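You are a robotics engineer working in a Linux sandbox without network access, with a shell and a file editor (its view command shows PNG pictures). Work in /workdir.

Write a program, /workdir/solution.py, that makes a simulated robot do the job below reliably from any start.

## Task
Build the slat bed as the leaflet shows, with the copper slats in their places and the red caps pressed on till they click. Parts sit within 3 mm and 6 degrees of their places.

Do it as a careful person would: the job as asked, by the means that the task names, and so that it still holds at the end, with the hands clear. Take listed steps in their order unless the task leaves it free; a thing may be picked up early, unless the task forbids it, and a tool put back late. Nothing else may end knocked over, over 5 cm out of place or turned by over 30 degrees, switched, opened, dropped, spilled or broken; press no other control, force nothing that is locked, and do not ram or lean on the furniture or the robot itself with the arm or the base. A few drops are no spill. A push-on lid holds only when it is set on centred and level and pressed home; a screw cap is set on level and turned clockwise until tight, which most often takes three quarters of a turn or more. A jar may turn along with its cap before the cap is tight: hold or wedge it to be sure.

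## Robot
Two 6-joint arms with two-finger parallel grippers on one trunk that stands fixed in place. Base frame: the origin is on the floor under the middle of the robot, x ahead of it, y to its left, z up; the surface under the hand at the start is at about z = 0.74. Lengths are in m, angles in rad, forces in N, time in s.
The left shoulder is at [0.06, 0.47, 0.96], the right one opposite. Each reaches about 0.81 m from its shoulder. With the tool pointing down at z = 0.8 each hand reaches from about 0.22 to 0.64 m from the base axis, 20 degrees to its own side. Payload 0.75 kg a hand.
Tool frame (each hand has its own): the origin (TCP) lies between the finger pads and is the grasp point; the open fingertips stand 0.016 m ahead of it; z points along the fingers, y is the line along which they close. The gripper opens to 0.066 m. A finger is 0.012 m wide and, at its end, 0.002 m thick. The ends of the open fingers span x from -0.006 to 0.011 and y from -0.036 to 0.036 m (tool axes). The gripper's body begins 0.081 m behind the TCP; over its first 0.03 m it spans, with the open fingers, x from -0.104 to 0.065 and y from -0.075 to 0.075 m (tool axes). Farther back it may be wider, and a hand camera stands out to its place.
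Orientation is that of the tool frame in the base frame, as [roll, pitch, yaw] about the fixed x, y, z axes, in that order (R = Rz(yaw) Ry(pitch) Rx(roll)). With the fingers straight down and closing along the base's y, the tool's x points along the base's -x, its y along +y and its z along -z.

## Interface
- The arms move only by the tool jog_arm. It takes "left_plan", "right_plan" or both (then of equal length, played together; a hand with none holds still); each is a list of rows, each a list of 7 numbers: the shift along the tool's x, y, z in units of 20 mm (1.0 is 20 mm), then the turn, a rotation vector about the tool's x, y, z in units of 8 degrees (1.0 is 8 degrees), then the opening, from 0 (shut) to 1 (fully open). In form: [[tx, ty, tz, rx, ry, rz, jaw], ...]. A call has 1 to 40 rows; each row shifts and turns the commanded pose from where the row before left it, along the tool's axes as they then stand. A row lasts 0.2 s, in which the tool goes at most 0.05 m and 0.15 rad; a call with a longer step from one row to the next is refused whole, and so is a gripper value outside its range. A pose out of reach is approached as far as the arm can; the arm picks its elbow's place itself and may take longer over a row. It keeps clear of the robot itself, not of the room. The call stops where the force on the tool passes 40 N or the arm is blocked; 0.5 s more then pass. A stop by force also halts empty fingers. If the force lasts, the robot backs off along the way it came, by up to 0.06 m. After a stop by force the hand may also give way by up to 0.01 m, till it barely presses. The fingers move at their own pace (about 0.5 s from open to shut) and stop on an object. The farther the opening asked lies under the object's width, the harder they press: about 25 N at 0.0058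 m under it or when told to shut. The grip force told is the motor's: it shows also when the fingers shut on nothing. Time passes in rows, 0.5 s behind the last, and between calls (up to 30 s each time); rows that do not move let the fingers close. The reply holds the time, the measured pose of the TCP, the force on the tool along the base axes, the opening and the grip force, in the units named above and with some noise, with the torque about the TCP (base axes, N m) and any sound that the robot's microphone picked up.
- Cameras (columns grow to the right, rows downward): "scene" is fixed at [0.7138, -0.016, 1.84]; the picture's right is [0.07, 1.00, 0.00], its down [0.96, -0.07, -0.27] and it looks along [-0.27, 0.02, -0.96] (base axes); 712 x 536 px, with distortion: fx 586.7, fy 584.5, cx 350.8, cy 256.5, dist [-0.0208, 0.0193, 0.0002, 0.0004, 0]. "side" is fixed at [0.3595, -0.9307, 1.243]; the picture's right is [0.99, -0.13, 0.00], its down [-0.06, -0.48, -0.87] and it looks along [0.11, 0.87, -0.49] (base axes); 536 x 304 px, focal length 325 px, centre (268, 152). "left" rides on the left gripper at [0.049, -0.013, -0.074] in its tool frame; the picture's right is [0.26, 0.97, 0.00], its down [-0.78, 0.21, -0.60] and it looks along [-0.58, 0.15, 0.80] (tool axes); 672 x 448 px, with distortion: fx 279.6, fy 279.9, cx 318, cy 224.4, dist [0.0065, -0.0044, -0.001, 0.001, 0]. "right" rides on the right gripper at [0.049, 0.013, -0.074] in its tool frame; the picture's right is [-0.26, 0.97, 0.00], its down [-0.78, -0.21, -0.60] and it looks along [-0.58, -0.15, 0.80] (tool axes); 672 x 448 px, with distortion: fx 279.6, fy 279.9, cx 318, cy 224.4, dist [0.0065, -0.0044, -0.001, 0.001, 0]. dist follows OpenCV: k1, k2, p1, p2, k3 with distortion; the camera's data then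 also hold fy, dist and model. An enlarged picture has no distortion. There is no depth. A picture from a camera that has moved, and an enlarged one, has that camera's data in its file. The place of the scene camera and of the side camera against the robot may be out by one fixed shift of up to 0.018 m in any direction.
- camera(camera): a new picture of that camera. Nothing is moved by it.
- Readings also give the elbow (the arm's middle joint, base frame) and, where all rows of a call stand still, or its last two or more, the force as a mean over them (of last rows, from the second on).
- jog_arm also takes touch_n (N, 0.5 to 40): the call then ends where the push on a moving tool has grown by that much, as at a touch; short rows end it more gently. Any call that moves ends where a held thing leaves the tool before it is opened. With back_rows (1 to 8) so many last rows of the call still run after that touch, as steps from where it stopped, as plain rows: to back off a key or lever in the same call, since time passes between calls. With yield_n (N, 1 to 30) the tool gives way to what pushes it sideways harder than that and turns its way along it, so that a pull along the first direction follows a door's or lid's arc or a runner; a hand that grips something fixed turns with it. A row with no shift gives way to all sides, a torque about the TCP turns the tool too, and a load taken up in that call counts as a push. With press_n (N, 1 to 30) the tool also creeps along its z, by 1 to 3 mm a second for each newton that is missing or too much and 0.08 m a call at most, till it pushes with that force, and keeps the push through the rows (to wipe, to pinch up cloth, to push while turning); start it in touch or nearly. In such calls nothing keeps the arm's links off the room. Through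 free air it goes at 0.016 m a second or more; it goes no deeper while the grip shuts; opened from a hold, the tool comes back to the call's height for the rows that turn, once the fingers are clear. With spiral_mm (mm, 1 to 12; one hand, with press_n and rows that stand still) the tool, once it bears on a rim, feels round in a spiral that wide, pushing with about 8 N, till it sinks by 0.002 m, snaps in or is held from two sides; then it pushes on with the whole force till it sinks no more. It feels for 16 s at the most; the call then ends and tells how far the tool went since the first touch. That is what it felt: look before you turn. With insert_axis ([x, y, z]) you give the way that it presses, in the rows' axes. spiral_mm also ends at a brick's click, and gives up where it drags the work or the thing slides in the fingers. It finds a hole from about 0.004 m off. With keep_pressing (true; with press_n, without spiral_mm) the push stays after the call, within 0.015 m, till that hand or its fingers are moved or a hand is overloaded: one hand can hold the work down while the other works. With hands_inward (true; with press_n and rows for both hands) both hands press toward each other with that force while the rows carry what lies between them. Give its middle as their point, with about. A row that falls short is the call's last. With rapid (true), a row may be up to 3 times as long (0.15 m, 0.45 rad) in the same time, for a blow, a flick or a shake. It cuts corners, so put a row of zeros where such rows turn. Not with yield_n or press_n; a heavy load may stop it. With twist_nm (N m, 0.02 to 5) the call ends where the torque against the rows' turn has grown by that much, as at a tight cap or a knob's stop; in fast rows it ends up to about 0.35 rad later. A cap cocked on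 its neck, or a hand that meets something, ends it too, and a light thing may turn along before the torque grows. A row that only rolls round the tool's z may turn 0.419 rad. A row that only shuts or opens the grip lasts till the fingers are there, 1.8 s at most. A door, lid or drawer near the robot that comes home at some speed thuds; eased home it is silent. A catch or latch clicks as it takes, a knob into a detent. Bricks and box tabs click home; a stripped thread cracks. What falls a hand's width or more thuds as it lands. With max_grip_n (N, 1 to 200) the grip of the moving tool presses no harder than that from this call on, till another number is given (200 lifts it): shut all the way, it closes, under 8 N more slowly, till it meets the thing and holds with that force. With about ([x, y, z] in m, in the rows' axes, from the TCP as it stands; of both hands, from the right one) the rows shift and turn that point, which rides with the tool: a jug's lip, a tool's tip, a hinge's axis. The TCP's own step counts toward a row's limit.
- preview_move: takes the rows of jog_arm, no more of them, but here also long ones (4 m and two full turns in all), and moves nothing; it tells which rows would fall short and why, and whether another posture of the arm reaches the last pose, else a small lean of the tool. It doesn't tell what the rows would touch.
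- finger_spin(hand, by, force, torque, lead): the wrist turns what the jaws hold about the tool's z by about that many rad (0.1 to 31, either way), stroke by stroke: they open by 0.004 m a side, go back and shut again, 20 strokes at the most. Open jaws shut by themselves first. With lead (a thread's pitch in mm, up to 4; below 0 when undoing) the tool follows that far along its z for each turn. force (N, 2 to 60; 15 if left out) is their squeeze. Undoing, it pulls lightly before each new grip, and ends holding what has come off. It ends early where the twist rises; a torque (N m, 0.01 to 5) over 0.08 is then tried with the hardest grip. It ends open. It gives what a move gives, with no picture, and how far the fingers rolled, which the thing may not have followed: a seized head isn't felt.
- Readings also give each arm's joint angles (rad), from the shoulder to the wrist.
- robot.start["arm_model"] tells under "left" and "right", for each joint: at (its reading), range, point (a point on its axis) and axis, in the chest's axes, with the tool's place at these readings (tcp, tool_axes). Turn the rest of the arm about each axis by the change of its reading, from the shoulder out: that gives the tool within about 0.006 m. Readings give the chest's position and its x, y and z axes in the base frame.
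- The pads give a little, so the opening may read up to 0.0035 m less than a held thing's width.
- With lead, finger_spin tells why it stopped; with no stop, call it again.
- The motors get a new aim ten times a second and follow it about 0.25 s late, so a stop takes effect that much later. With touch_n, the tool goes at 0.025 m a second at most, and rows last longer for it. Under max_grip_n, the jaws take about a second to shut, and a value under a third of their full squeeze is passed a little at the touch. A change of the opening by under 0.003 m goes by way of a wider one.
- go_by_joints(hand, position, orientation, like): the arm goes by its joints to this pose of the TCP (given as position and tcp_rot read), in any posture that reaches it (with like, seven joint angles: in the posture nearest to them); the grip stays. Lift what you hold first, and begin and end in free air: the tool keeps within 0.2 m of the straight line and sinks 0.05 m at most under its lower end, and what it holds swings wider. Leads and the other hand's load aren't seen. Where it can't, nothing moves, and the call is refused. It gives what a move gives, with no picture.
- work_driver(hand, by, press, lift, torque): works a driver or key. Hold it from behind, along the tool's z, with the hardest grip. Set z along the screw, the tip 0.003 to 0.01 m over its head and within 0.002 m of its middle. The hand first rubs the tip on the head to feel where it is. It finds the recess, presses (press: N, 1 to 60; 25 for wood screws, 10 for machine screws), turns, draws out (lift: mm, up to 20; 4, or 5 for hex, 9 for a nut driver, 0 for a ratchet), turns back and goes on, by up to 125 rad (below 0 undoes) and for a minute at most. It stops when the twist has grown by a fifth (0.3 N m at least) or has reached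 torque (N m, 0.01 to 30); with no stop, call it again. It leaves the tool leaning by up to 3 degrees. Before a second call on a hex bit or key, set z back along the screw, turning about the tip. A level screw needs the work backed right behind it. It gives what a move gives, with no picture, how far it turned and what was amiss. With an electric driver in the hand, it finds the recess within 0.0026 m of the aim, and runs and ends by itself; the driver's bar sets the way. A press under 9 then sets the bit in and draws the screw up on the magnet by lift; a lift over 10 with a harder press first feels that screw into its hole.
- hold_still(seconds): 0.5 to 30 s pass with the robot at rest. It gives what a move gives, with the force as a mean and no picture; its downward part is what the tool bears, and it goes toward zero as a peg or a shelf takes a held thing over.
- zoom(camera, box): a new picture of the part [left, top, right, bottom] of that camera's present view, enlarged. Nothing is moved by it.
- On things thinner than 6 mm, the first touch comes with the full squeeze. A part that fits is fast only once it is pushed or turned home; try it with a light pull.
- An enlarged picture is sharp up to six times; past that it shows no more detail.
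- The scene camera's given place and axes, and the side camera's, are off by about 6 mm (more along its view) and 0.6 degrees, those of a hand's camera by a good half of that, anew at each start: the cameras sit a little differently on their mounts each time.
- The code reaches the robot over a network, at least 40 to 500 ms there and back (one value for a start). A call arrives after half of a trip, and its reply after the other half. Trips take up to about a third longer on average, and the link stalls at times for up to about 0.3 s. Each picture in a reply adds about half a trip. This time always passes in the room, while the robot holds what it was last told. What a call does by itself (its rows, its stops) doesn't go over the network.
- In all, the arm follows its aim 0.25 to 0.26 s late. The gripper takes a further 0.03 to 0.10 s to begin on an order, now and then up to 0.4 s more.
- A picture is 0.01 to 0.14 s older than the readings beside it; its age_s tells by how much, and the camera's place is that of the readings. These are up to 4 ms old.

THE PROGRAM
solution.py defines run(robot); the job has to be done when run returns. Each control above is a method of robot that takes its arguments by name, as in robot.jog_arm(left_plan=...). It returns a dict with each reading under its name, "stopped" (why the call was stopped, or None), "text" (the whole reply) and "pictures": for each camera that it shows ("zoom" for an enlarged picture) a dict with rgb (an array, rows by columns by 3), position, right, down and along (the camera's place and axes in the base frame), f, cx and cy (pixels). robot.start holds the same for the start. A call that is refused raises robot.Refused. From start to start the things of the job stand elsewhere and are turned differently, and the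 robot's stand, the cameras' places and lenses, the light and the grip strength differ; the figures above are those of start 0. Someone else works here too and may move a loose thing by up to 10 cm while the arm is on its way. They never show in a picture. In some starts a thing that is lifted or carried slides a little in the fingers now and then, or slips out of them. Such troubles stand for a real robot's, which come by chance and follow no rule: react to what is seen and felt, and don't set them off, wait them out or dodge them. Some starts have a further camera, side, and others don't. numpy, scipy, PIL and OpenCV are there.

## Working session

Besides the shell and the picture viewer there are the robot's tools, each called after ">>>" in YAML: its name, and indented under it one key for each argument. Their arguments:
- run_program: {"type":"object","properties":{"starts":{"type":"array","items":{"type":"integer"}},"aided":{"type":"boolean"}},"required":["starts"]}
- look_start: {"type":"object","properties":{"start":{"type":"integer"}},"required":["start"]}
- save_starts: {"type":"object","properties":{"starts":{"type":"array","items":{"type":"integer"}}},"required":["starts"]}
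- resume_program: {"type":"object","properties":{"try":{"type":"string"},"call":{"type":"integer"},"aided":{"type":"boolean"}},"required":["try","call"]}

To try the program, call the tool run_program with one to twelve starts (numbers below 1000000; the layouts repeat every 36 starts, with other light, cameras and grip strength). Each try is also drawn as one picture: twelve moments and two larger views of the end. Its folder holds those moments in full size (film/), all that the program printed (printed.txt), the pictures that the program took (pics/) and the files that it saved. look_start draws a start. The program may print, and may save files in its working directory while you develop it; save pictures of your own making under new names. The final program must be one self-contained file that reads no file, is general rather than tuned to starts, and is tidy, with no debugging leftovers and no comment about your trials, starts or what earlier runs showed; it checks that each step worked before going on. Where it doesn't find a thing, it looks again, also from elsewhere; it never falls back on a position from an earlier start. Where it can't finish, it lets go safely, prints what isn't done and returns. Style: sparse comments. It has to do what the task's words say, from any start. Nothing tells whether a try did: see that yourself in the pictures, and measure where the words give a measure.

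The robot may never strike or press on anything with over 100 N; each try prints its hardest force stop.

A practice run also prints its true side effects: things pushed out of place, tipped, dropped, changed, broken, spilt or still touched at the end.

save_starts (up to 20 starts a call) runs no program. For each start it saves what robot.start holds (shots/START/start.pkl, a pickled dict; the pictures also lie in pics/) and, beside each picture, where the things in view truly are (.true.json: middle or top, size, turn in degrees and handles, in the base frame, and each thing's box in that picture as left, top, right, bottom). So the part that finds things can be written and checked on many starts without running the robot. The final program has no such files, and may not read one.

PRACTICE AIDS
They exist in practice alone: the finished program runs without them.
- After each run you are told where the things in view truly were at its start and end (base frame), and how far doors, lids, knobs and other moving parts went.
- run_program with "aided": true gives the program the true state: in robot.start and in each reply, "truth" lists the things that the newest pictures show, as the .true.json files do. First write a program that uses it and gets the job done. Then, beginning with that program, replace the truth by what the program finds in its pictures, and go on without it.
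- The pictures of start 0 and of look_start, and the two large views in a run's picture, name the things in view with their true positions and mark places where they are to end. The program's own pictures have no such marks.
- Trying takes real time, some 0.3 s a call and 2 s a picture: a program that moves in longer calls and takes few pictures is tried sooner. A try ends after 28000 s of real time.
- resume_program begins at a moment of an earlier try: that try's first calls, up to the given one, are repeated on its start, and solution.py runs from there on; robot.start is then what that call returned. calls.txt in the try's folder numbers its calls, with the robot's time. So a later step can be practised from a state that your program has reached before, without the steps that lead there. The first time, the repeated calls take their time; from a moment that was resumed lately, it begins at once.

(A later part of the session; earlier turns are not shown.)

```bash
cd /workdir; cat src/d_cell.py
```

```text
# ---------------------------------------------------------------- the robot

class Cell:
    """Moves the arms, takes pictures and keeps what is known of the table."""

    def __init__(self, robot):
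        self.robot, self.world, start = robot, World(), robot.start
        self.arms = [Arm(self.world, start, side) for side in ("left", "right")]
        self.pictures = start["pictures"]
        self.scene = Node(self.world, camera_pose(self.pictures["scene"]), spread((11, 11, 14), 0.6))
        self.lenses = {name: Node(self.world, pose(), spread(0, 0)) for name in ("scene", "left", "right")}
        self.things, self.bounds = [], []
        self.adrift = True
        self.part = None        # the part being worked on

    def other(self, arm):
        return self.arms[arm is self.arms[0]]

    def bodies(self, *but):
        return [thing.body for thing in self.things if thing not in but]

    def arm_bodies(self):
        return [body for arm in self.arms for body in arm.bodies(loaded=False)]

    def fit_to(self, view, things):
        return Fit(view, things, lambda: self.bodies() + (view.arms or self.arm_bodies()))

    def act(self, control, **arguments):
        try:
            reply = control(**arguments)
        except self.robot.Refused as refusal:
            stopped = str(refusal)
        else:
            stopped = reply["stopped"] or "".join(re.findall(r".*out of reach.*", reply["text"]))
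            if self.part and re.search(r"heard:.*(snap|click)", reply["text"]):
                self.part.clicked = True
            for arm in self.arms:
                arm.update(reply)
        if stopped:
            self.adrift = True
            for arm in self.arms:
                arm.aim_at(arm.q)
            raise Trouble(stopped)

    def send(self, aims, wait=0):
        """Plays aims, given for one arm or both, after so many rows that leave time for the jaws."""
        rows = {arm: [[0] * 6] * wait + arm.rows(aims[arm]) for arm in aims}
        count = max(map(len, rows.values())) + 2
        plans = {arm.side + "_plan": [row + [arm.asked / FULL_OPENING] for row in (plan + [[0] * 6] * count)[:count]]
                 for arm, plan in rows.items()}
        for i in range(0, count, 40):
            self.act(self.robot.jog_arm, **{name: plan[i:i + 40] for name, plan in plans.items()})

    def move(self, arm, postures, opening=None):
        if opening is not None:
            arm.asked = opening
        self.send({arm: arm.lead(postures)}, wait=0 if opening is None else 2)
        if arm.lost:
            raise Trouble(f"the {arm.held.name} is no longer in the hand")

    def jump(self, arm, q):
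        """Goes to a posture by the joints, which also makes the commanded pose a known one."""
        T = pose(arm.shoulder) @ links(q)[2]
        angles = [np.arctan2(T[2, 1], T[2, 2]), -np.arcsin(T[2, 0]), yaw_of(T)]
        arm.aim_at(q)
        self.act(self.robot.go_by_joints, hand=arm.side, position=T[:3, 3].tolist(),
                 orientation=list(map(float, angles)), like=np.insert(q * arm.signs, 2, 0).tolist())

    def crowded(self, arm, postures, room=0.02):
        others = self.other(arm).bodies()
        return any(gap(arm.bodies(q), others, room) < room for q in postures[::-2])

    def rise(self, arm):
        """Postures that take the hand, or what it holds, up to where it can travel."""
        short = CRUISE - lowest(arm.bodies())
        if short < 3 * MM:
            return []
        clear = backed(arm.T, min(0.035, short))
        if arm.held or arm.solve(clear) is None:
            clear = arm.drawn_in(raised(arm.T, min(0.045, short)))
        top = raised(clear, arm.T[2, 3] + short + MM - clear[2, 3])
        return arm.line(top) if arm.held and arm.solve(top) is not None else arm.line(clear, arm.drawn_in(top))

    def passage(self, arm, first, last, room):
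        """A swing between two postures that keeps off the other arm, drawn in or turned aside if need be."""
        def detours(q):
            drawn_in = np.r_[q[0], -0.35, 1.95, q[3:]]
            aside = [q + np.r_[turn, -0.1, 0.15, 0, 0, 0] for turn in (0.3, -0.3, 0.6, -0.6)]
            return [[], [(q + drawn_in) / 2], [drawn_in]] + [[via] for via in aside]

        @functools.lru_cache(None)
        def leg(a, b):
            path = arm.swing(np.array(a), np.array(b))
            free = not self.crowded(arm, path, room) and all(gap(arm.bodies(q), bounds) > 0 for q in path[::2])
            return path if free else None

        bounds = self.bounds if all(gap(arm.bodies(q), self.bounds) > 0 for q in (first, last)) else []
        ways = [[first, *out, *back, last] for out in detours(first) for back in detours(last)]
        for stops in sorted(ways, key=lambda w: len(w) / 10 + np.linalg.norm(np.diff(w, axis=0)[:, :3], axis=1).sum()):
            legs = [(tuple(a), tuple(b)) for a, b in zip(stops, stops[1:])]
            if all(leg(*ends) for ends in legs):
                return [q for ends in legs for q in leg(*ends)]
        return None

    def travel(self, arm, q, then=(), opening=None):
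        """Goes up, over to a posture and on along straight lines; an idle other arm makes way."""
        up, onward, other = self.rise(arm), arm.line(*then, start=arm.bodies(q)[0][1]), self.other(arm)
        first = (up or [arm.q])[-1]
        if not (other.held or other.busy or q is arm.rest) and self.crowded(arm, up + arm.swing(first, q) + onward):
            self.travel(other, other.rest)
        path = self.passage(arm, first, q, 0.02) or self.passage(arm, first, q, 0.008)
        if path is None or self.crowded(arm, onward, 0.008):
            raise Trouble("the arms are in each other's way")
        if up and opening is not None:
            self.move(arm, up)
            up = []
        self.move(arm, up + path + onward, opening)

    def park(self):
        for arm in sorted(self.arms, key=lambda a: -a.T[2, 3]):
            if self.adrift or abs(arm.q - arm.rest).max() > 0.1:
                self.travel(arm, arm.rest, opening=None if arm.held else FULL_OPENING)
        if self.adrift:
            for arm in self.arms:
                self.jump(arm, arm.rest)
            self.adrift = False

    def shoot(self, arm=None, focus=None):
        """A picture by the scene camera or a hand's, enlarged around the focus points if any."""
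        if any(hand.held for hand in self.arms):        # a part that has caught may still be sliding in
            self.act(self.robot.hold_still, seconds=0.5)
        name = arm.side if arm else "scene"
        lens = self.lenses[name]
        if arm:
            lens.reset(pose(), JITTER, arm.camera)
        else:
            lens.reset(pose(), spread((0.3, 0.3, 1), 0.02), self.scene)
        picture = None
        if focus is not None:
            data, local = self.pictures[name], carry(inv(lens.T), focus)
            size = np.array(data["rgb"].shape[1::-1])
            u = (data["cx"], data["cy"]) + data["f"] * local[:, :2] / np.maximum(local[:, 2:], 0.03)
            half = size / 2 * max(1 / 6, (np.ptp(u, axis=0) / size).max())
            if (half < 0.4 * size).all():
                middle = np.clip((u.min(0) + u.max(0)) / 2, half, size - half)
                box = np.r_[middle - half, middle + half].tolist()
                picture = self.robot.zoom(camera=name, box=box)["pictures"]["zoom"]
        return View(picture or self.robot.camera(camera=name)["pictures"][name], lens,
                    None if arm else self.arm_bodies())

    def rating(self, fit):
        """The share of its first thing's edges that a fit finds, or 0 if the fit cannot be right."""
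        main = fit.things[0]
        shape = main.shape
        middle = carry(fit.T, shape.box.mean(0))
        places = [carry(inv(t.T), middle) for t in self.things if t.shape is shape and t is not main]
        on_twin = any(((at > shape.low - 2 * MM) & (at < shape.high + 2 * MM)).all() for at in places)
        sunk = lowest([(shape, fit.T)]) < TABLE - 4 * MM
        astray = any(t.shape is FRAME and fit.count[t] > 60 and fit.share[t] < 0.35 for t in fit.things)
        return 0 if fit.count[main] < 8 or on_twin or sunk or astray else fit.share[main]

    def match(self, view, things, leeway=(), least=0.45):
        """Fits things to a picture, and takes the result if the first of them is really there.

        A poor fit is tried again with the leeway: nodes and how much further they may have moved."""
        main, fit = things[0], self.fit_to(view, things)
        for node, sigma in leeway:
            if fit.count[main] >= 8 and self.rating(fit) < main.shape.usual:
                tight = self.world.cov.copy()
                node.loosen(sigma)
                wider = self.fit_to(view, things)
                if self.rating(wider) > max(0.55, self.rating(fit) + 0.13):
                    fit = wider
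                else:
                    self.world.cov = tight
        if self.rating(fit) < least:
            return False
        fit.accept()
        return True

    def around(self, thing, margin=0.02):
        return carry(thing.T, corners(*zip(thing.shape.low - margin, thing.shape.high + margin)))
```

```bash
cd /workdir; cat dev/lg.sh; cat dev/wrap.py; ls runs/037_start224/f | head -80; wc -l runs/037_start224/log.txt
```

```text
#!/bin/sh
# lg.sh run from to : log lines of calls from..to
awk -v a=$2 -v b=$3 '/Traceback/{exit} /^\[/{n=substr($0,2,4)+0; if(n>=a&&n<=b) print}' /workdir/runs/$1/log.txt | grep -v "${4:-^$}" | sed 's/  */ /g' | cut -c1-180
import os
os.environ['OMP_NUM_THREADS']=os.environ['OPENBLAS_NUM_THREADS']='1'
import sys,time,pickle,glob,traceback,functools,importlib.util,shutil
import numpy as np, cv2
np.set_printoptions(suppress=True,linewidth=220,precision=1)
shutil.copy('/workdir/dev/core.py','core_used.py') if os.path.basename(os.getcwd())!='workdir' else None
sys.path.insert(0,'/workdir/dev')
import core
from core import *
LOG=None; N=[0]; NOW=[0.0]; FITS=[0]; DEPTH=[0]
def log(*a):
    if a[0]=='  err': print(*a,end='',file=LOG,flush=True)
    else: print(f'\n[{N[0]:4d}]'+' '*DEPTH[0],*a,end='',file=LOG,flush=True)
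def fmt(T): return '(%.1f %.1f %.1f | %.1f t%.1f)'%(*(T[:3,3]*1e3),np.degrees(yaw_of(T)),np.degrees(np.arccos(np.clip(abs(T[2,2]),0,1))))
def full(T):
    from scipy.spatial.transform import Rotation
    return '(%.1f %.1f %.1f | ypr %.1f %.1f %.1f)'%(*(T[:3,3]*1e3),*Rotation.from_matrix(T[:3,:3]).as_euler('ZYX',degrees=True))
def gname(g):
    T=pose(R=rot_x(-g.spot.roll))@g.T; return 'x%.0f l%.0f t%.0f%s'%(carry(T,PAD)[0]*1e3,np.degrees(np.arcsin(T[0,2])),g.spot.tip,'E'*bool(g.spot.roll))
GLOB={k:v for k,v in vars(core).items() if isinstance(v,(Shape,Kind))}
GLOB.update({k+'.shape':v.shape for k,v in list(GLOB.items()) if isinstance(v,Kind) and v.shape is not FRAME})
IDS={id(v):k for k,v in GLOB.items()}
class P(pickle.Pickler):
    def persistent_id(s,o):
        if isinstance(o,Spy): return 'robot'
        if isinstance(o,np.ndarray) and o.dtype==np.uint8 and o.ndim==3: return ('img',)+o.shape
        return IDS.get(id(o))
class U(pickle.Unpickler):
    robot=None
    def persistent_load(s,k):
        if isinstance(k,tuple): return np.zeros(k[1:],'u1')
        return s.robot if k=='robot' else GLOB[k]
def dump(o,f):
    with open(f,'wb') as h: P(h).dump(o)
def load(f,robot=None):
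    u=U(open(f,'rb')); u.robot=robot; return u.load()
class Spy:
    def __init__(s,r): s.r=r; s.start=r.start; s.Refused=r.Refused; s.f=open('calls.pkl','wb'); s.job=None; s.last=r.start
    def __getattr__(s,name):
        def call(**k):
            try: r=getattr(s.r,name)(**k)
            except s.Refused as e:
                N[0]+=1; log('REFUSED',name,e); raise
            N[0]+=1; NOW[0]=r.get('time',NOW[0]); s.last=r
            slim={a:b for a,b in r.items() if a!='pictures'}
            aims={a.side:a.aim.copy() for a in s.job.arms} if s.job else None
            pickle.dump((N[0],name,k,slim,aims),s.f); s.f.flush()
            tr={t['name']:t for t in (r.get('truth') or [])} if isinstance(r.get('truth'),list) else {}
            if 'slag pan' in tr and 'slat frame' in tr:
                d=np.round((np.array(tr['slag pan']['centre'])-tr['slat frame']['centre'])*1e3).tolist()
                if d!=s.__dict__.get('pan') and max(map(abs,d[:2]))<20: s.pan=d; log('TRUE pan',d,tr['slat frame']['centre'])
            if name not in('camera','zoom'):
                sides=[h for h in('left','right') if h+'_plan' in k or k.get('hand')==h]
                snd=' | '.join(l for l in r['text'].split('\n') if not l.startswith(('time','left','right','chest','stopped')))[:120]
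                log('.',name[:3],*[f"{h[0]} n{len(k.get(h+'_plan',[]))} F{np.array(r[h+'_force'])} o{r[h+'_opening']*1e3:.1f}" for h in sides],r['stopped'] or '',snd)
            return r
        return call
def overlay(fit,name,tag=''):
    v=fit.view; im=np.ascontiguousarray(v.rgb[...,::-1]); s=2 if BIG else 1
    if s>1: im=cv2.resize(im,None,fx=s,fy=s,interpolation=cv2.INTER_CUBIC)
    keep=fit.world.x.copy()
    for z,col in((np.zeros_like(fit.z),(255,0,255)),(fit.z,(0,255,0))):
        fit.world.x=fit.origin+fit.gain@z
        for k,(thing,pts,*_) in enumerate(getattr(fit,'sets',[])):
            if col[0] and k: continue
            for u in v.pixel(carry(thing.T,pts)):
                if abs(u).max()<5000: cv2.circle(im,tuple(np.round(((u+.5)*s-.5)*16).astype(int).tolist()),10,col if k==0 else (255,255,0),-1,cv2.LINE_AA,4)
    fit.world.x=keep
    cv2.putText(im,tag,(4,im.shape[0]-6),0,.45,(0,255,255),1,cv2.LINE_AA)
    cv2.imwrite(name,im,[1,88])
QUIET=[False]; BIG=False; GOAL={}; MOVES=[]
def patch():
    oi=Fit.__init__; oid=Job.identify
    def identify(s,part,views,last,guesses):
        keep=[(v.log,v.maps) for v in views]; imgs=[cv2.imencode('.png',v.rgb)[1].tobytes() for v in views]
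        for v in views: v.log=None; v.maps={}
        dump((s,part,views,last,guesses,imgs),f'hunt_{N[0]:04d}.pkl')
        for v,k in zip(views,keep): v.log,v.maps=k
        QUIET[0]=True
        try: r=oid(s,part,views,last,guesses)
        finally: QUIET[0]=False
        for v in views: v.unexplained=True; v.maps={}; s.fit_to(v,[part])
        return r
    Job.identify=identify
    def init(s,view,things,*a,**k):
        if QUIET[0]: return oi(s,view,things,*a,**k)
        job=SPY[0].job; FITS[0]+=1; tag=f'f/{N[0]:04d}_{FITS[0]:03d}'
        if SAVE: 
            rgb,lg,maps=view.rgb,view.log,view.maps; view.log=None; view.maps={}
            dump((job,view,things,cv2.imencode('.png',rgb)[1].tobytes()),tag+'.pkl'); view.log,view.maps=lg,maps
        t0=time.time(); before=things[0].T; oi(s,view,things,*a,**k)
        keep=s.world.x.copy(); s.world.x=s.origin+s.gain@s.z; after=things[0].T; s.world.x=keep
        cam=next((a.side for a in job.arms if view.node.parent is a.camera),'scene')
        txt=f'{cam} f{view.f:.0f} '+' '.join(f'{t.name[:2] if i else t.name}:{s.share[t]:.2f}/{s.count[t]}' for i,t in enumerate(things[:6]))+f' z2={s.z@s.z:.0f}'
        log('fit',tag[2:],txt,'d',(after-before)[:3,3]*1e3,fmt(after),'%.1fs'%(time.time()-t0)); overlay(s,tag+'.jpg',txt)
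    Fit.__init__=init
    def trace(cls,name,show=None,ck=False):
        f=getattr(cls,name,None)
        if f is None: return
        @functools.wraps(f)
        def g(s,*a,**k):
            SPY[0].job=s
            if ck: dump(s,f'ck_{NOW[0]:.2f}.pkl'); log('CK',f'{NOW[0]:.2f}')
            log(name,*[getattr(x,'side',None) or getattr(x,'name',None) or (fmt(x) if getattr(x,'shape',0)==(4,4) else '') for x in a]); DEPTH[0]+=1
            try:
                r=f(s,*a,**k)
                if show: log('->',name,show(s,r,*a))
                return r
            except FAULTS as e:
                if not hasattr(e,'told'): e.told=1; log('TROUBLE',e,'' if isinstance(e,Trouble) else traceback.format_exc().replace('Traceback','TB')); print(f'[{N[0]}] T:' if isinstance(e,Trouble) else f'[{N[0]}] VALUEERROR',str(e)[:90])
                raise
            finally: DEPTH[0]-=1
        setattr(cls,name,g)
    for n in 'stand_up survey calibrate poise take release watch insert set_down move_cap stand_cap relay press slide grasp find locate recover'.split(): trace(Job,n)
    trace(Job,'place_frame'); trace(Job,'fit'); trace(Job,'fasten',lambda s,r,c,g:(c.clicked,s.offsets(c,g.seat).mean(0)*1e3)); trace(Job,'hunt',lambda s,r,p:(r,full(p.T),p.node.parent is not None))
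    trace(Job,'frame_goal',lambda s,r:r is not None and fmt(s.frame.T)+fmt(r))
    trace(Job,'route',lambda s,r,*a:r and [(l.arm.side,gname(l.end.grip),'%.1f'%l.end.cost) for l in r])
    trace(Job,'inspect',lambda s,r,arm,p,*a:fmt(inv(s.frame.T)@p.T)+' doubt %.2f'%(1e3*doubt(p.node,s.frame.node,p.box())))
    om=Arm.miss
    def miss(s,T,marks):
        r=om(s,T,marks); log('miss',(carry(s.T,marks)-carry(T,marks)).mean(0)*1e3,np.array(r)*1e3); return r
    Arm.miss=miss
    ol=Arm.lead
    def lead(s,postures):
        if len(postures): GOAL[s.side]=(postures[-1],s.q,s.held.name if s.held else '',sys._getframe(2).f_code.co_name)
        return ol(s,postures)
    Arm.lead=lead
    osend=Cell.send
    def send(s,aims,*a,**k):
        osend(s,aims,*a,**k)
        for arm in aims:
            g=GOAL.pop(arm.side,None)
            if g:
                MOVES.append((N[0],arm.side,*g,arm.q,arm.aim)); log('  err',(links(arm.q)[2]-links(g[0])[2])[:3,3]*1e3)
    Cell.send=send
SPY=[None]; SAVE=True
def run(robot,main=None):
    global LOG
    LOG=open('log.txt','w'); os.makedirs('f',exist_ok=True); patch(); spy=SPY[0]=Spy(robot); t0=time.time()
    try:
        if robot.start.get('time',1)>0:
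            f=open('/workdir/dev/resume.txt').read().strip(); log('resume',f); NOW[0]=float(f.split('ck_')[1][:-4])
            job=load(f,spy); job.__dict__.setdefault('part',None); [t.__dict__.setdefault('homes',[]) for t in job.things]; spy.job=job
            N[0]=int([l for l in open(os.path.dirname(f)+'/log.txt') if f"CK {NOW[0]:.2f}" in l][0][1:5])
        else: job=Job(spy); spy.job=job
        (main or Job.build)(job)
    except Exception as e:
        log(traceback.format_exc()); print('EXC',repr(e)[:200],traceback.extract_tb(e.__traceback__)[-1][1:3])
    job=spy.job
    if job:
        dump(job,'end.pkl'); pickle.dump(MOVES,open('moves.pkl','wb'))
        for t in job.things: log('end',t.name,fmt(t.T),fmt(inv(job.frame.T)@t.T) if t.seat is not None else '')
        print('calls',N[0],'sim %.0fs'%NOW[0],'real %.0fs'%(time.time()-t0),'todo',len(job.todo))
0005_001.jpg
0005_001.pkl
0006_002.jpg
0006_002.pkl
0007_003.jpg
0007_003.pkl
0010_004.jpg
0010_004.pkl
0011_005.jpg
0011_005.pkl
0012_006.jpg
0012_006.pkl
0015_007.jpg
0015_007.pkl
0017_008.jpg
0017_008.pkl
0019_009.jpg
0019_009.pkl
0021_010.jpg
0021_010.pkl
0023_011.jpg
0023_011.pkl
0025_012.jpg
0025_012.pkl
0025_013.jpg
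0025_013.pkl
0025_014.jpg
0025_014.pkl
0025_015.jpg
0025_015.pkl
0025_016.jpg
0025_016.pkl
0025_017.jpg
0025_017.pkl
0025_018.jpg
0025_018.pkl
0025_019.jpg
0025_019.pkl
0025_020.jpg
0025_020.pkl
0025_021.jpg
0025_021.pkl
0025_022.jpg
0025_022.pkl
0025_023.jpg
0025_023.pkl
0025_024.jpg
0025_024.pkl
0025_025.jpg
0025_025.pkl
0025_026.jpg
0025_026.pkl
0025_027.jpg
0025_027.pkl
0025_028.jpg
0025_028.pkl
0025_029.jpg
0025_029.pkl
0025_030.jpg
0025_030.pkl
0025_031.jpg
0025_031.pkl
0025_032.jpg
0025_032.pkl
0025_033.jpg
0025_033.pkl
0025_034.jpg
0025_034.pkl
0025_035.jpg
0025_035.pkl
0025_036.jpg
0025_036.pkl
0025_037.jpg
0025_037.pkl
0025_038.jpg
0025_038.pkl
0025_039.jpg
0025_039.pkl
0025_040.jpg
0025_040.pkl
449 runs/037_start224/log.txt
```

```bash
cd /workdir; cat src/b_vision.py
```

```text
# ---------------------------------------------------------------- estimation

class World:
    """Deviations of all uncertain poses from their nominal values, with one joint covariance."""

    def __init__(self):
        self.x = np.zeros(0)
        self.cov = np.zeros((0, 0))

    def allot(self):
        self.x, self.cov = np.pad(self.x, (0, 6)), np.pad(self.cov, (0, 6))
        return np.arange(len(self.x) - 6, len(self.x))

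    def save(self):
        return self.x.copy(), self.cov.copy()

    def restore(self, saved):
        self.x, self.cov = (a.copy() for a in saved)


class Node:
    """An uncertain pose in the frame of its parent."""

    def __init__(self, world, nominal, sigma, parent=None):
        self.world, self.slots = world, world.allot()
        self.reset(nominal, sigma, parent)

    def reset(self, nominal, sigma, parent=None):
        self.nominal, self.parent = nominal, parent
        self.fade(0, sigma)

    def fade(self, keep, sigma):
        self.world.x[self.slots] *= keep
        self.world.cov[self.slots] *= keep
        self.world.cov[:, self.slots] *= keep
        self.loosen(sigma * np.sqrt(1 - keep ** 2))

    def loosen(self, sigma):
        self.world.cov[self.slots, self.slots] += sigma ** 2

    @property
    def local(self):
        return self.nominal @ twist(self.world.x[self.slots])

    @property
    def T(self):
        return self.local if self.parent is None else self.parent.T @ self.local

    def lineage(self):
        return [self] + (self.parent.lineage() if self.parent else [])

    def axes(self):
        """Twists in the world (velocity at its origin, spin) per unit of the six deviations."""
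        T = self.T
        R = T[:3, :3]
        return np.block([[R, np.cross(T[:3, 3], R.T).T], [np.zeros((3, 3)), R]])

    def sensitivity(self):
        out = np.zeros((6, len(self.world.x)))
        for node in self.lineage():
            out[:, node.slots] = node.axes()
        return out


def doubt(node, other, points):
    """Greatest level standard deviation of points riding on one node, against another."""
    S = node.sensitivity() - other.sensitivity()
    moves = S[:3] + np.cross(S[3:].T, np.asarray(points)[:, None]).transpose(0, 2, 1)
    return np.sqrt(((moves[:, :2] @ node.world.cov) * moves[:, :2]).sum(2).max())


class Thing:
    def __init__(self, name, shape, node, kind=None):
        self.name, self.shape, self.node, self.kind = name, shape, node, kind
        self.seat, self.homes, self.clicked = None, [], False

    @property
    def T(self):
        return self.node.T

    @property
    def body(self):
        return self.shape, self.T

    def box(self):
        return carry(self.T, self.shape.box)


# ---------------------------------------------------------------- pictures

class View:
    def __init__(self, picture, node, arms=None):
        self.node, self.arms, self.rgb, self.f = node, arms, picture["rgb"], picture["f"]
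        self.centre = np.array([picture["cx"], picture["cy"]]) - 0.5
        self.size = np.array(self.rgb.shape[1::-1])
        if "dist" in picture:
            K = np.array([[self.f, 0, self.centre[0]], [0, picture["fy"], self.centre[1]], [0, 0, 1]])
            square = K.copy()
            square[1, 1] = self.f
            self.rgb = cv2.undistort(self.rgb, K, np.array(picture["dist"], float), None, square)
        self.log = cv2.GaussianBlur(np.log(self.rgb.astype("f4") + 12), (0, 0), 0.7)
        self.maps, self.unexplained = {}, True

    def pixel(self, points):
        local = carry(inv(self.node.T), points)
        return self.centre + self.f * local[..., :2] / np.maximum(local[..., 2:], 1e-3)

    def colour(self, points):
        u = self.pixel(points).astype("f4").reshape(-1, points.shape[-2], 2)
        return cv2.remap(self.log, u[..., 0], u[..., 1], cv2.INTER_LINEAR).reshape(points.shape)

    def explain(self, bodies):
        """Leaves the edges of these bodies out of the edge maps."""
        mask = np.zeros(self.size[::-1], "u1")
        for shape, T in bodies:
            points = carry(T, along_edges(shape.edges, 0.8 * MM)[0])
            u = self.pixel(points).round().astype(int)
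            inside = (u >= 0).all(1) & (u < self.size).all(1)
            u = u[inside][~hidden(self.node.T[:3, 3], points[inside], bodies)]
            mask[u[:, 1], u[:, 0]] = 1
        self.maps, self.unexplained = {}, cv2.dilate(mask, np.ones((4, 4), "u1")) == 0

    def edge_map(self, radius):
        """Edge strength in eight directions, smeared by the radius, on a grid of half that radius."""
        if radius not in self.maps:
            cell = radius // 2
            gx, gy = (cv2.Sobel(self.log, -1, *d, scale=1 / 8) for d in ((1, 0), (0, 1)))
            xx, xy, yy = (gx * gx).mean(2), (gx * gy).mean(2), (gy * gy).mean(2)
            strength, angle = np.sqrt(xx + yy), 0.5 * np.arctan2(2 * xy, xx - yy)
            U, V = np.meshgrid(*(np.arange(n, dtype="f4") for n in self.size))
            dx, dy = np.cos(angle), np.sin(angle)
            ridge = (strength > 0.012) & self.unexplained
            for e in (1, -1):
                ridge &= strength >= cv2.remap(strength, U + e * dx, V + e * dy, cv2.INTER_LINEAR)
            y, x = np.nonzero(ridge)
            weight = 1 / (1 + (0.03 / strength[y, x]) ** 2)
            maps = np.zeros((8, self.size[1] // cell + 1, self.size[0] // cell + 1), "f4")
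            for k, m in enumerate(maps):
                np.maximum.at(m, (y // cell, x // cell),
                              weight * np.maximum(0, np.cos(2 * angle[y, x] - k * np.pi / 4)) ** 4)
                m[:] = cv2.GaussianBlur(cv2.dilate(m, np.ones((3, 3), "u1")), (0, 0), 1.2)
                m -= 0.5 * cv2.blur(m, (17, 17))
            self.maps[radius] = maps
        return self.maps[radius]

    def edges_across(self, u, normal, reach):
        """Offsets and weights of the picture's edges along short lines through the pixels."""
        steps = np.arange(-reach - 1, reach + 1.01, 0.5)
        profile = 0
        for side in (-1.5, 0, 1.5):
            at = u[:, None] + normal[:, None] * steps[:, None] + side * normal[:, None, ::-1] * (1, -1)
            at = at.astype("f4")
            profile = profile + cv2.remap(self.log, at[..., 0], at[..., 1], cv2.INTER_CUBIC,
                                          borderMode=cv2.BORDER_REPLICATE) / 3
        slope = np.sqrt(((profile[:, 2:] - profile[:, :-2]) ** 2).mean(2))
        left, mid, right = slope[:, :-2], slope[:, 1:-1], slope[:, 2:]
        weight = ((mid > left) & (mid >= right) & (mid > 0.012)) * mid ** 2 / (mid ** 2 + 0.03 ** 2)
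        offset = steps[2:-2] + 0.25 * (left - right) / np.minimum(left - 2 * mid + right, -1e-9) * (weight > 0)
        best = np.argsort(-weight, 1)[:, :3]
        return np.take_along_axis(offset, best, 1), np.take_along_axis(weight, best, 1)

    def outline(self, thing, bodies, spacing=6):
        """Points on the visible edges of a thing, in its frame, with directions and weights."""
        camera, T = self.node.T, thing.T
        eye, edges = carry(inv(T), camera[:3, 3]), [thing.shape.edges]
        for x, y, radius, z0, z1 in thing.shape.posts:
            dx, dy = eye[:2] - (x, y)
            if np.hypot(dx, dy) > 1.2 * radius:
                for a in np.arctan2(dy, dx) + np.array([1, -1]) * np.arccos(radius / np.hypot(dx, dy)):
                    edges.append([[(x + radius * np.cos(a), y + radius * np.sin(a), z) for z in (z0, z1)]])
        points, directions, k, step = along_edges(np.vstack(edges), 1.2 * MM)
        M = inv(camera) @ T
        local, run = carry(M, points), directions @ M[:3, :3].T
        z = np.maximum(local[:, 2:], 1e-3)
        u = self.centre + self.f * local[:, :2] / z
        stride = self.f * np.linalg.norm(run[:, :2] - local[:, :2] * run[:, 2:] / z, axis=1) / z[:, 0] * step
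        stride *= (z[:, 0] > 0.02) & (u > 3).all(1) & (u < self.size - 4).all(1)
        total = np.bincount(k, stride)
        reached = np.cumsum(stride) - (np.cumsum(total) - total)[k]
        every = (total / np.clip(total // spacing, 1, 40))[k] + 1e-9
        i = np.flatnonzero((np.floor(reached / every + 0.5) > np.floor((reached - stride) / every + 0.5))
                           & (total[k] > 2.5) & (stride > 0))
        i = i[~hidden(camera[:3, 3], carry(T, points[i]), bodies)]
        weight = 1 / np.sqrt(np.maximum(1, np.bincount(k[i], minlength=1)[k[i]] / 4))
        return points[i], directions[i], weight * min(1, 40 / (weight.sum() + 1e-9))


class Fit:
    """Moves the world's estimate until the edges of some things lie on those of one picture."""

    def __init__(self, view, things, bodies):
        self.view, self.things, self.bodies = view, things, bodies
        self.world = world = view.node.world
        nodes = {n for leaf in [view.node] + [t.node for t in things] for n in leaf.lineage()}
        slots = np.sort(np.concatenate([n.slots for n in nodes]))
        variance, axes = np.linalg.eigh(world.cov[np.ix_(slots, slots)])
        live = variance > 1e-12
        self.gain = world.cov[:, slots] @ (axes[:, live] / np.sqrt(variance[live]))
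        self.origin, self.z = world.x.copy(), np.zeros(live.sum())
        self.share, self.count = dict.fromkeys(things, 0.0), dict.fromkeys(things, 0)
        self.posterior = np.eye(len(self.z))
        if self.sample():
            self.solve()
        self.T = things[0].T
        world.x = self.origin.copy()

    def accept(self):
        self.put(self.z)
        self.world.cov -= self.gain @ (np.eye(len(self.z)) - self.posterior) @ self.gain.T

    def put(self, z):
        self.z = z
        self.world.x = self.origin + self.gain @ z

    def sample(self):
        bodies = self.bodies()
        sets = [(thing, *self.view.outline(thing, bodies)) for thing in self.things]
        self.sets = [s for s in sets if len(s[1])]
        return bool(self.sets)

    def project(self):
        """Pixels of the edge points, their normals, and how the pixels move with z."""
        camera, eye, out = self.view.node.T, self.view.node.sensitivity(), []
        for thing, points, directions, _ in self.sets:
            T = thing.T
            at = carry(T, points)
            local, run = carry(inv(camera), at), directions @ (camera[:3, :3].T @ T[:3, :3]).T
            slant = local[:, :2] / local[:, 2:]
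            tangent = run[:, :2] - slant * run[:, 2:]
            normal = tangent[:, ::-1] * (-1, 1) / (np.linalg.norm(tangent, axis=1)[:, None] + 1e-12)
            shift = (camera[:3, :2].T - slant[:, :, None] * camera[:3, 2]) * self.view.f / local[:, 2:, None]
            motion = np.concatenate([shift, np.cross(at[:, None], shift)], 2)
            out.append((self.view.centre + self.view.f * slant, normal, motion,
                        (thing.node.sensitivity() - eye) @ self.gain))
        return out

    def search(self):
        """Starting points for the fit, found by a coarse to fine random search."""
        rng, sets = np.random.default_rng(0), self.project()
        picks = [slice(None, None, 1 + len(s[0]) * len(sets) // 320) for s in sets]
        u, normal = (np.vstack([s[k][i] for s, i in zip(sets, picks)]) for k in (0, 1))
        moves = np.vstack([s[2][i] @ s[3] for s, i in zip(sets, picks)])
        facing = np.round(np.arctan2(normal[:, 1], normal[:, 0]) * 8 / np.pi).astype(int)[:, None] % 8
        _, size, axes = np.linalg.svd(moves.reshape(-1, len(self.z)) / np.sqrt(len(u)), full_matrices=False)
        size, axes = size[size > 0.6], axes[size > 0.6]
        if np.linalg.norm(size) < 2:
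            return []
        moves, u = (moves @ axes.T).astype("f4"), u.astype("f4")[..., None] + 0.5

        def value(trials, radius):
            maps = self.view.edge_map(radius)
            cell = ((u + moves @ trials.T.astype("f4")) / (radius // 2)).astype("i4")
            found = maps[facing, cell[:, 1].clip(0, maps.shape[1] - 1), cell[:, 0].clip(0, maps.shape[2] - 1)]
            return found.mean(0) - 0.003 * (trials ** 2).sum(1)

        radius = int(np.clip(2 ** np.ceil(np.log2(np.linalg.norm(size) / 3.5)), 2, 16))
        trials = 1.2 * rng.normal(size=(600 * min(radius, 4), len(size)))
        trials[0] = 0
        while radius >= 2:
            for _ in range(2):
                trials, best = trials[np.argsort(-value(trials, radius))[:400]], []
                while len(trials) and len(best) < 20:
                    best.append(trials[0])
                    trials = trials[np.linalg.norm((trials - trials[0]) * size, axis=1) > radius]
                trials = np.repeat(best, 30, 0)
                trials += rng.normal(size=trials.shape) * np.minimum(0.5, 0.4 * radius / size)
                trials = np.vstack([best, trials])
            radius //= 2
        return [b @ axes for b in best[:4]]

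    def refine(self, reach):
        sets = self.project()
        J = np.vstack([np.einsum("ni,nij->nj", normal, motion) @ S for _, normal, motion, S in sets])
        offset, weight = self.view.edges_across(*(np.vstack([s[k] for s in sets]) for k in (0, 1)), reach)
        trust = np.concatenate([s[3] for s in self.sets])
        step = np.zeros(len(self.z))
        for sigma in np.geomspace(max(reach / 2, 0.8), 0.8, 6):
            match = weight * np.exp(-0.5 * ((offset - (J @ step)[:, None]) / sigma) ** 2)
            total = match.sum(1) + 1e-9
            strength = trust * total / (total + 0.15) / sigma ** 2
            H = (J.T * strength) @ J + np.eye(len(step))
            step = np.linalg.solve(H, J.T @ (strength * (match * offset).sum(1) / total) - self.z)
        self.put(self.z + step)
        self.posterior = np.linalg.inv(H)
        hits = np.split(match.max(1), np.cumsum([len(s[1]) for s in self.sets])[:-1])
        self.share, self.count = dict.fromkeys(self.things, 0.0), dict.fromkeys(self.things, 0)
        for (thing, *_), hit in zip(self.sets, hits):
            self.share[thing], self.count[thing] = hit.mean(), len(hit)
        return np.average([h.mean() for h in hits], weights=[s[3].sum() for s in self.sets]) \
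            - 0.002 * self.z @ self.z

    def solve(self):
        tried = []
        for z in [self.z] + self.search():
            self.put(z)
            self.refine(4)
            tried.append((self.refine(2.5), self.z))
        self.put(max(tried, key=lambda t: t[0])[1])
        if self.sample():
            for reach in (3, 2, 2):
                self.refine(reach)


# ---------------------------------------------------------------- rough search

def tumbles(shape, last, views, count=30000):
    """Poses near the last known one, at any tilt, in which a long part's edges meet those of several pictures."""
    rng, middle = np.random.default_rng(0), shape.box.mean(0)
    points, directions, _, step = along_edges(shape.edges, MM)
    pick = rng.choice(len(points), 70, replace=False, p=step / step.sum())
    marks = np.vstack([points[pick], points[pick] + MM * directions[pick]]) - middle
    half = shape.high - middle
    levers = np.hypot(np.roll(half, 1), np.roll(half, 2))

    def value(R, p, radius):
        total = 0
        for view in views:
            C, maps = inv(view.node.T), view.edge_map(radius)
            local = (C[:3, :3] @ R).astype("f4") @ marks.T.astype("f4") + carry(C, p).astype("f4")[..., None]
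            u, ahead = np.split(view.f * local[:, :2] / np.maximum(local[:, 2:], 0.01), 2, axis=2)
            facing = np.round(np.arctan2(*(ahead - u).transpose(1, 0, 2)) * -8 / np.pi).astype(int) % 8
            x, y = ((u + view.centre[:, None] + 0.5) // (radius // 2)).astype(int).transpose(1, 0, 2)
            inside = (x >= 0) & (x < maps.shape[2]) & (y >= 0) & (y < maps.shape[1])
            total = total + (maps[facing, y * inside, x * inside] * inside).mean(1)
        return total - 100 * np.maximum(0, TABLE - 2 * MM - p[:, 2] + abs(R[:, 2]) @ half)

    angles = rng.normal(size=(count, 3)) * (0.25, 0.1, 0.7) + (yaw_of(last), 0, 0)
    angles[::4, 0] = rng.uniform(-np.pi, np.pi, len(angles[::4]))
    angles[::3, 2] = rng.choice([-np.pi / 2, np.pi / 2], len(angles[::3]))
    R = Rotation.from_euler("ZYX", angles).as_matrix()
    p = np.c_[rng.normal(last[:2, 3], 0.025, (count, 2)), TABLE + abs(R[:, 2]) @ half + rng.exponential(0.02, count)]
    for radius, keep in ((16, 300), (16, 200), (8, 150), (8, 100), (4, 60), (4, 40), (4, 30), (2, 16), (2, 10)):
        order, best = np.argsort(-value(R, p, radius))[:3000], []
        probes = (R[order] @ np.diag(half)[:, [0, 2]] * 0.7).reshape(-1, 6)
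        probes[:, ::2] *= np.where(probes[:, ::2] @ last[:3, 0] < 0, -1, 1)[:, None]
        probes = np.c_[p[order], probes]
        while len(order) and len(best) < keep:
            best.append(order[0])
            far = np.linalg.norm(probes - probes[0], axis=1) > 0.003 + 0.0004 * radius
            order, probes = order[far], probes[far]
        found = [pose(p[i] - R[i] @ middle, R[i]) for i in best]
        again = np.repeat(best, 12000 // len(best))
        noise = rng.normal(size=(len(again), 6)) * 0.0004 * radius * rng.random((len(again), 1))
        R = np.vstack([R[best], R[again] @ Rotation.from_rotvec(noise[:, 3:] / levers).as_matrix()])
        p = np.vstack([p[best], p[again] + noise[:, :3]])
    return found


class Chart:
    """A picture laid flat on a level above the table."""
    CELL = 0.003
    X, Y = np.meshgrid(np.arange(0.15, 0.85, CELL), np.arange(-0.95, 0.7, CELL), indexing="ij")

    def __init__(self, view, height):
        self.z = TABLE + height * MM
        log = view.colour(np.dstack([self.X, self.Y, np.full_like(self.X, self.z)]))
        self.valid = cv2.erode((log.min(2) > 2.6).astype("u1"), np.ones((3, 3), "u1")) > 0
        self.log = log
        red, green, blue = log.transpose(2, 0, 1)
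        self.warm, self.yellow = red - green, green - blue
        wood = self.valid & (self.X > 0.38) & (abs(self.Y + 0.1) < 0.5) & (self.warm > 0.03)
        for tint in (self.warm, self.yellow):
            tint -= np.median(tint[wood]) if wood.any() else 0

    def table_edge(self):
        tint = (self.warm + self.yellow)[:, abs(self.Y[0] + 0.1) < 0.5]
        step = np.median(tint[3:] - tint[:-3], axis=1)
        return self.X[np.argmax(step[:100]), 0] + 1.5 * self.CELL

    def rectangles(self, half, mask, edge_weight, count):
        """The best places for a rectangle that has edges all round and is filled with the mask."""
        gx, gy = (cv2.Sobel(self.log, -1, *d, scale=1 / 8) * self.valid[..., None] for d in ((0, 1), (1, 0)))
        layers = np.dstack([(gx * gx).mean(2), (gx * gy).mean(2), (gy * gy).mean(2), mask * self.valid])
        a, b = (int(round(h * MM / self.CELL)) for h in half)
        rows, columns = np.nonzero(cv2.blur(layers[..., 3], (2 * b + 1, 2 * b + 1)) > 0.1)
        if not len(rows):
            return []
        hull = cv2.convexHull(np.c_[rows, columns].astype("f4"))[:, 0]
        found = []
        for yaw in np.radians(np.arange(0, 180, 1.5)):
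            R = rot_z(yaw)[:2, :2]
            low = (hull @ R).min(0) - (a + 3, b + 3)
            size = ((hull @ R).max(0) - low + (a + 4, b + 4)).astype(int)
            M = np.c_[R[::-1, ::-1], (R @ low)[::-1]]
            turned = cv2.warpAffine(layers.astype("f4"), M, tuple(size[::-1].tolist()),
                                    flags=cv2.WARP_INVERSE_MAP | cv2.INTER_LINEAR)
            xx, xy, yy, inside = cv2.split(turned)
            c, s = map(float, R[:, 0])
            lengthwise = c * c * xx + 2 * c * s * xy + s * s * yy
            crosswise = xx + yy - lengthwise
            soft = xx + yy + 0.025 ** 2
            ends = cv2.blur(np.maximum(lengthwise - crosswise, 0) / soft, (2 * b - 1, 2)) + 0.03
            sides = cv2.blur(np.maximum(crosswise - lengthwise, 0) / soft, (2, 2 * a - 1)) + 0.03
            edges = ends[:-2 * a, b:-b] * ends[2 * a:, b:-b] * sides[a:-a, :-2 * b] * sides[a:-a, 2 * b:]
            score = edges ** (edge_weight / 4) * cv2.blur(inside, (2 * b + 1, 2 * a + 1))[a:-a, b:-b]
            for _ in range(count):
                _, best, _, (j, i) = cv2.minMaxLoc(score)
                found.append((best, *(R @ (low + (i + a, j + b)) * self.CELL + (self.X[0, 0], self.Y[0, 0])), yaw))
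                score[max(0, i - a):i + a, max(0, j - b - 2):j + b + 2] = 0
        kept = []
        for score, x, y, yaw in sorted(found, reverse=True):
            local = [abs(carry(inv(T), (x, y, TABLE)))[:2] for T in kept]
            if score > 0.02 and all((d > np.array(half) * MM * (0.5, 1)).any() for d in local):
                kept.append(flat(x, y, TABLE, yaw))
            if len(kept) == count:
                break
        return kept

    def red_spots(self):
        red = self.valid & (self.warm > 0.15) & (self.yellow < -0.05) & (self.warm - self.yellow > 0.38)
        _, _, stats, centres = cv2.connectedComponentsWithStats(red.astype("u1"))
        return [flat(self.X[0, 0] + i * self.CELL, self.Y[0, 0] + j * self.CELL, TABLE)
                for (_, _, w, h, area), (j, i) in sorted(zip(stats[1:], centres[1:]), key=lambda s: -s[0][4])
                if area >= 7 and max(w, h) <= 14]


def candidates(view, name):
    """Likely places of a thing on the table, best first."""
    chart = Chart(view, {"frame": 40, "pan": 22, "fence": 12, "cap": 12}.get(name, 8))
    grey = chart.warm + chart.yellow < -0.13
    if name == "frame":
        return chart.rectangles((152, 90), chart.warm < -0.24, 0.3, 2)
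    if name == "tray":
        return chart.rectangles(TRAY_SIZE, grey & (chart.warm > -0.24), 1, 2)
    if name == "rack":
        return chart.rectangles(RACK_SIZE, (grey | (chart.warm > 0.2)) & (chart.warm > -0.26), 1, 3)
    if name == "pan":
        return chart.rectangles((99, 36), grey & (chart.warm > -0.26), 1, 4)
    if name == "fence":
        return chart.rectangles((152, 10), (chart.yellow > 0.28) & (chart.warm < 0.25), 0.3, 3)
    return chart.red_spots() if name == "cap" else []
```

```bash
cd /workdir; grep -n "fit pan" runs/037_start224/log.txt | head -3; sh dev/lg.sh 037_start224 60 135 'route\|miss' | cut -c1-170 | head -90
```

```text
188:[  78] fit pan
225:[  97] fit pan
253:[ 111] fit pan
[ 60] fit 0060_098 scene f1503 frame:0.87/441 z2=2 d [0.8 2.9 0. ] (528.8 20.4 740.0 | -6.2 t0.0) 0.2s
[ 61] . jog l n7 F[ 16.4 -14.3 -10.8] o3.8 r n7 F[16.3 16. -8. ] o4.0 err [ 8.2 -1.1 1.3] err [10.9 -1.7 0.8]
[ 62] fit 0062_099 scene f1480 frame:0.86/421 z2=1 d [0.7 2.2 0. ] (505.1 20.6 740.0 | -5.0 t0.0) 0.2s
[ 63] . jog l n7 F[ 15.2 -14.6 -10.8] o3.8 r n7 F[13.7 13.7 -9.3] o4.0 err [8.5 0. 1.5] err [11. -0.5 1.2]
[ 64] fit 0064_100 scene f1461 frame:0.87/400 z2=1 d [0.5 2.3 0. ] (480.5 21.4 740.0 | -3.8 t0.0) 0.2s
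[ 65] . jog l n7 F[ 13.7 -13.4 -11. ] o3.8 r n7 F[ 13.1 15.9 -10.5] o4.0 err [ 9.5 -0.1 1.5] err [11. -0.5 1.4]
[ 66] fit 0066_101 scene f1444 frame:0.87/388 z2=1 d [0.5 2.1 0. ] (456.3 20.4 740.0 | -2.7 t0.0) 0.2s
[ 67] . jog l n7 F[ 8.1 -9.8 -12.4] o3.8 r n7 F[ 8.8 11.1 -12.3] o4.0 err [ 6.3 -0.3 0.2] err [ 7.6 -0.8 -0.1]
[ 68] fit 0068_102 scene f1425 frame:0.85/384 z2=1 d [0.2 2.4 0. ] (428.1 19.8 740.0 | -1.2 t0.0) 0.2s
[ 69] . jog l n7 F[ 9.7 -12.2 -8.8] o3.8 r n7 F[ 11.8 13.4 -12.1] o4.0 err [ 7.5 -0.6 -1.5] err [ 7.9 -0.8 -1.3]
[ 70] fit 0070_103 scene f1408 frame:0.84/370 z2=1 d [-0.1 1.6 0. ] (409.4 19.7 740.0 | -0.2 t0.0) 0.3s
[ 71] . jog l n5 F[-2.4 2.1 -3.9] o3.8 r n5 F[ 1.5 3.8 -4.4] o4.0 
[ 72] . jog l n4 F[-2.5 3. -0.9] o21.9 
[ 73] . jog r n4 F[-1. -0.5 -0.1] o21.6 
[ 74] . jog l n13 F[-0.1 -0.7 -5.6] o21.9 err [ 0.7 0. -0.2]
[ 75] . jog r n13 F[ 1.5 0.9 -5.6] o21.6 err [0.6 0.1 0.3]
[ 76] fit 0076_104 scene f1404 frame:0.85/369 z2=0 d [-0.2 0.1 -0.2] (409.2 19.7 739.8 | -0.3 t0.3) 0.1s
[ 77] fit 0077_105 left f280 frame:0.77/300 z2=3 d [ 0.1 0.6 -1. ] (409.4 20.3 738.8 | -0.4 t0.6) 0.1s
[ 78] fit 0078_106 right f280 frame:0.75/353 z2=1 d [ 0. -0.1 -0.3] (409.4 20.2 738.6 | -0.4 t0.7) 0.1s
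[ 78] frame_goal
[ 78] -> frame_goal False
[ 78] fit pan
[ 78] take right pan (0.0 0.0 0.0 | 0.0 t0.0) 
[ 78] poise right pan (3.0 -35.8 21.0 | -180.0 t0.0)
[ 79] . jog r n40 F[-13.5 -0.4 0.1] o65.6 err [ 0.1 -0.6 -1.3]
[ 80] fit 0080_107 right f280 pan:0.76/149 z2=1 d [-0.7 -0.2 -0.1] (602.6 -393.2 744.8 | -1.1 t0.0) 0.1s
[ 80] grasp right pan (0.0 0.0 0.0 | 0.0 t0.0) 
[ 81] . jog r n15 F[1.2 0.4 5.9] o20.7 err [ 0.1 -0.7 1.6]
[ 82] . jog r n4 F[-1.4 1.2 6.8] o2.4 
[ 82] insert right pan (-0.0 0.0 6.9 | -0.0 t0.0)
[ 83] . jog l n40 F[1.1 7.6 2.1] o21.9 
[ 84] . jog l n7 F[0.9 6.6 2.7] o21.9 err [ 0.7 -0.3 -0.5]
[ 85] . jog r n34 F[1.5 2.3 3.6] o2.8 err [0.5 0.2 2.5]
[ 85] watch left pan 
[ 86] . jog l n39 F[0.2 0.3 3. ] o66.0 err [ 1.1 1.4 -0.3]
[ 86] inspect right pan
[ 87] . hol 
[ 88] fit 0088_108 left f781 pan:0.15/259 fr:0.84/250 z2=0 d [-0.6 0.1 0.2] (409.0 19.6 759.7 | -0.4 t1.1) 0.2s
[ 88] fit 0088_109 left f781 pan:0.45/265 fr:0.85/258 z2=11 d [-8.5 -0. 0.5] (401.0 19.5 760.0 | -0.1 t11.3) 0.1s
[ 88] fit 0088_110 left f781 pan:0.46/263 fr:0.85/257 z2=5 d [-16.2 -0. 2.1] (393.4 19.4 761.6 | 0.0 t11.2) 0.2s
[ 89] . hol 
[ 90] fit 0090_111 right f280 pan:0.29/108 fr:0.89/171 z2=14 d [-2. -0.1 0.2] (407.5 19.1 759.5 | 0.8 t3.8) 0.2s
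[ 90] fit 0090_112 right f280 pan:0.43/111 fr:0.89/166 z2=12 d [-2.8 -0. -0.9] (406.6 19.1 758.4 | -0.7 t12.4) 0.1s
[ 90] fit 0090_113 right f280 pan:0.43/110 fr:0.88/164 z2=4 d [-2.8 -0. -1. ] (406.7 19.1 758.4 | -0.8 t12.4) 0.1s
[ 91] . hol 
[ 92] fit 0092_114 scene f2140 pan:0.18/116 fr:0.68/518 z2=5 d [1.3 0.8 2.2] (410.8 19.8 761.2 | -1.2 t0.7) 0.2s
[ 92] fit 0092_115 scene f2140 pan:0.20/116 fr:0.68/519 z2=8 d [-4.6 0.2 1.1] (404.9 19.3 760.2 | -1.1 t9.7) 0.2s
[ 92] fit 0092_116 scene f2140 pan:0.24/121 fr:0.68/519 z2=4 d [-12.9 0.1 2.7] (396.5 19.2 761.7 | -0.4 t13.2) 0.2s
[ 92] TROUBLE lost sight of the pan 
[ 92] recover
[ 93] . jog l n39 F[ 0.7 1.6 -3.1] o66.0 err [-0.9 0.8 -1. ]
[ 94] . jog r n40 F[ 3.7 -8. -1.1] o2.8 
[ 95] . jog r n13 F[ 1.3 -7.9 0.4] o2.8 err [ 1.4 -1.1 -0.3]
[ 96] . hol 
[ 97] fit 0097_117 scene f1406 frame:0.83/610 z2=0 d [0. 0. 0.] (409.4 20.1 738.6 | -0.4 t0.7) 0.0s
[ 97] fit pan
[ 97] insert right pan (0.0 0.0 6.9 | 0.0 t0.0)
[ 98] . jog r n40 F[-11.5 -13.4 -2.5] o2.8 
[ 99] . jog r n13 F[-2.7 -3.3 1.1] o2.8 err [ 0.1 -0.9 1.1]
[ 99] watch left pan 
[ 100] . jog l n39 F[1.6 0.3 3.5] o66.0 err [-0.3 0.4 0.8]
[ 100] inspect right pan
[ 101] . hol 
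[ 102] fit 0102_118 left f776 pan:0.16/256 fr:0.83/250 z2=1 d [0.2 0.1 0.2] (409.4 18.8 759.4 | -0.5 t0.9) 0.4s
[ 102] fit 0102_119 left f776 pan:0.46/263 fr:0.84/257 z2=10 d [-9.1 -0. 0.9] (400.1 18.7 760.1 | -0.1 t11.2) 0.2s
[ 102] fit 0102_120 left f776 pan:0.45/264 fr:0.84/259 z2=3 d [-9.4 -0. 1. ] (399.8 18.7 760.2 | -0.0 t11.2) 0.2s
[ 103] . hol 
[ 104] fit 0104_121 right f280 pan:0.28/108 fr:0.88/169 z2=12 d [-2.1 -0. 1. ] (407.2 18.6 760.0 | 0.6 t4.8) 0.2s
[ 104] fit 0104_122 right f280 pan:0.42/111 fr:0.88/165 z2=11 d [-2.8 -0.1 -0.5] (406.5 18.5 758.5 | -0.8 t12.4) 0.1s
[ 104] fit 0104_123 right f280 pan:0.42/110 fr:0.88/164 z2=4 d [-2.8 -0.1 -0.6] (406.5 18.5 758.4 | -0.7 t12.6) 0.1s
[ 105] . hol 
[ 106] fit 0106_124 scene f2138 pan:0.15/111 fr:0.67/518 z2=4 d [-0.1 0.7 2.1] (409.2 19.3 760.9 | -1.0 t1.8) 0.2s
[ 106] fit 0106_125 scene f2138 pan:0.20/114 fr:0.67/519 z2=9 d [-8.1 0.3 1.6] (401.2 19.0 760.4 | -0.9 t10.5) 0.2s
[ 106] fit 0106_126 scene f2138 pan:0.20/104 fr:0.67/519 z2=3 d [ 1.6 -0.1 -1. ] (410.9 18.6 757.8 | -1.0 t11.7) 0.3s
[ 106] TROUBLE lost sight of the pan 
[ 106] recover
[ 107] . jog l n39 F[ 0.6 1.3 -5.6] o66.0 err [ 0.6 0.7 -2. ]
[ 108] . jog r n40 F[ 5. -7.8 0.3] o2.8 
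[ 109] . jog r n13 F[ 1.9 -8.4 0.1] o2.8 err [ 0.7 -1.1 -0.3]
[ 110] . hol 
[ 111] fit 0111_127 scene f1406 frame:0.82/610 z2=0 d [0. 0. 0.] (409.4 20.1 738.6 | -0.4 t0.7) 0.0s
[ 111] fit pan
[ 111] insert right pan (0.0 0.0 6.9 | 0.0 t0.0)
[ 112] . jog r n40 F[-11.6 -13.3 -2.1] o2.8 
[ 113] . jog r n13 F[3.6 4.3 2.8] o2.8 err [-0.3 -0.6 -0.3]
[ 113] watch left pan 
[ 114] . jog l n39 F[-0.3 0.9 3. ] o66.0 err [ 0.8 1.1 -0. ]
[ 114] inspect right pan
[ 115] . hol 
[ 116] fit 0116_128 left f776 pan:0.43/257 fr:0.85/253 z2=21 d [-4.6 0. 0.3] (404.1 18.6 758.0 | -0.1 t11.7) 0.3s
```

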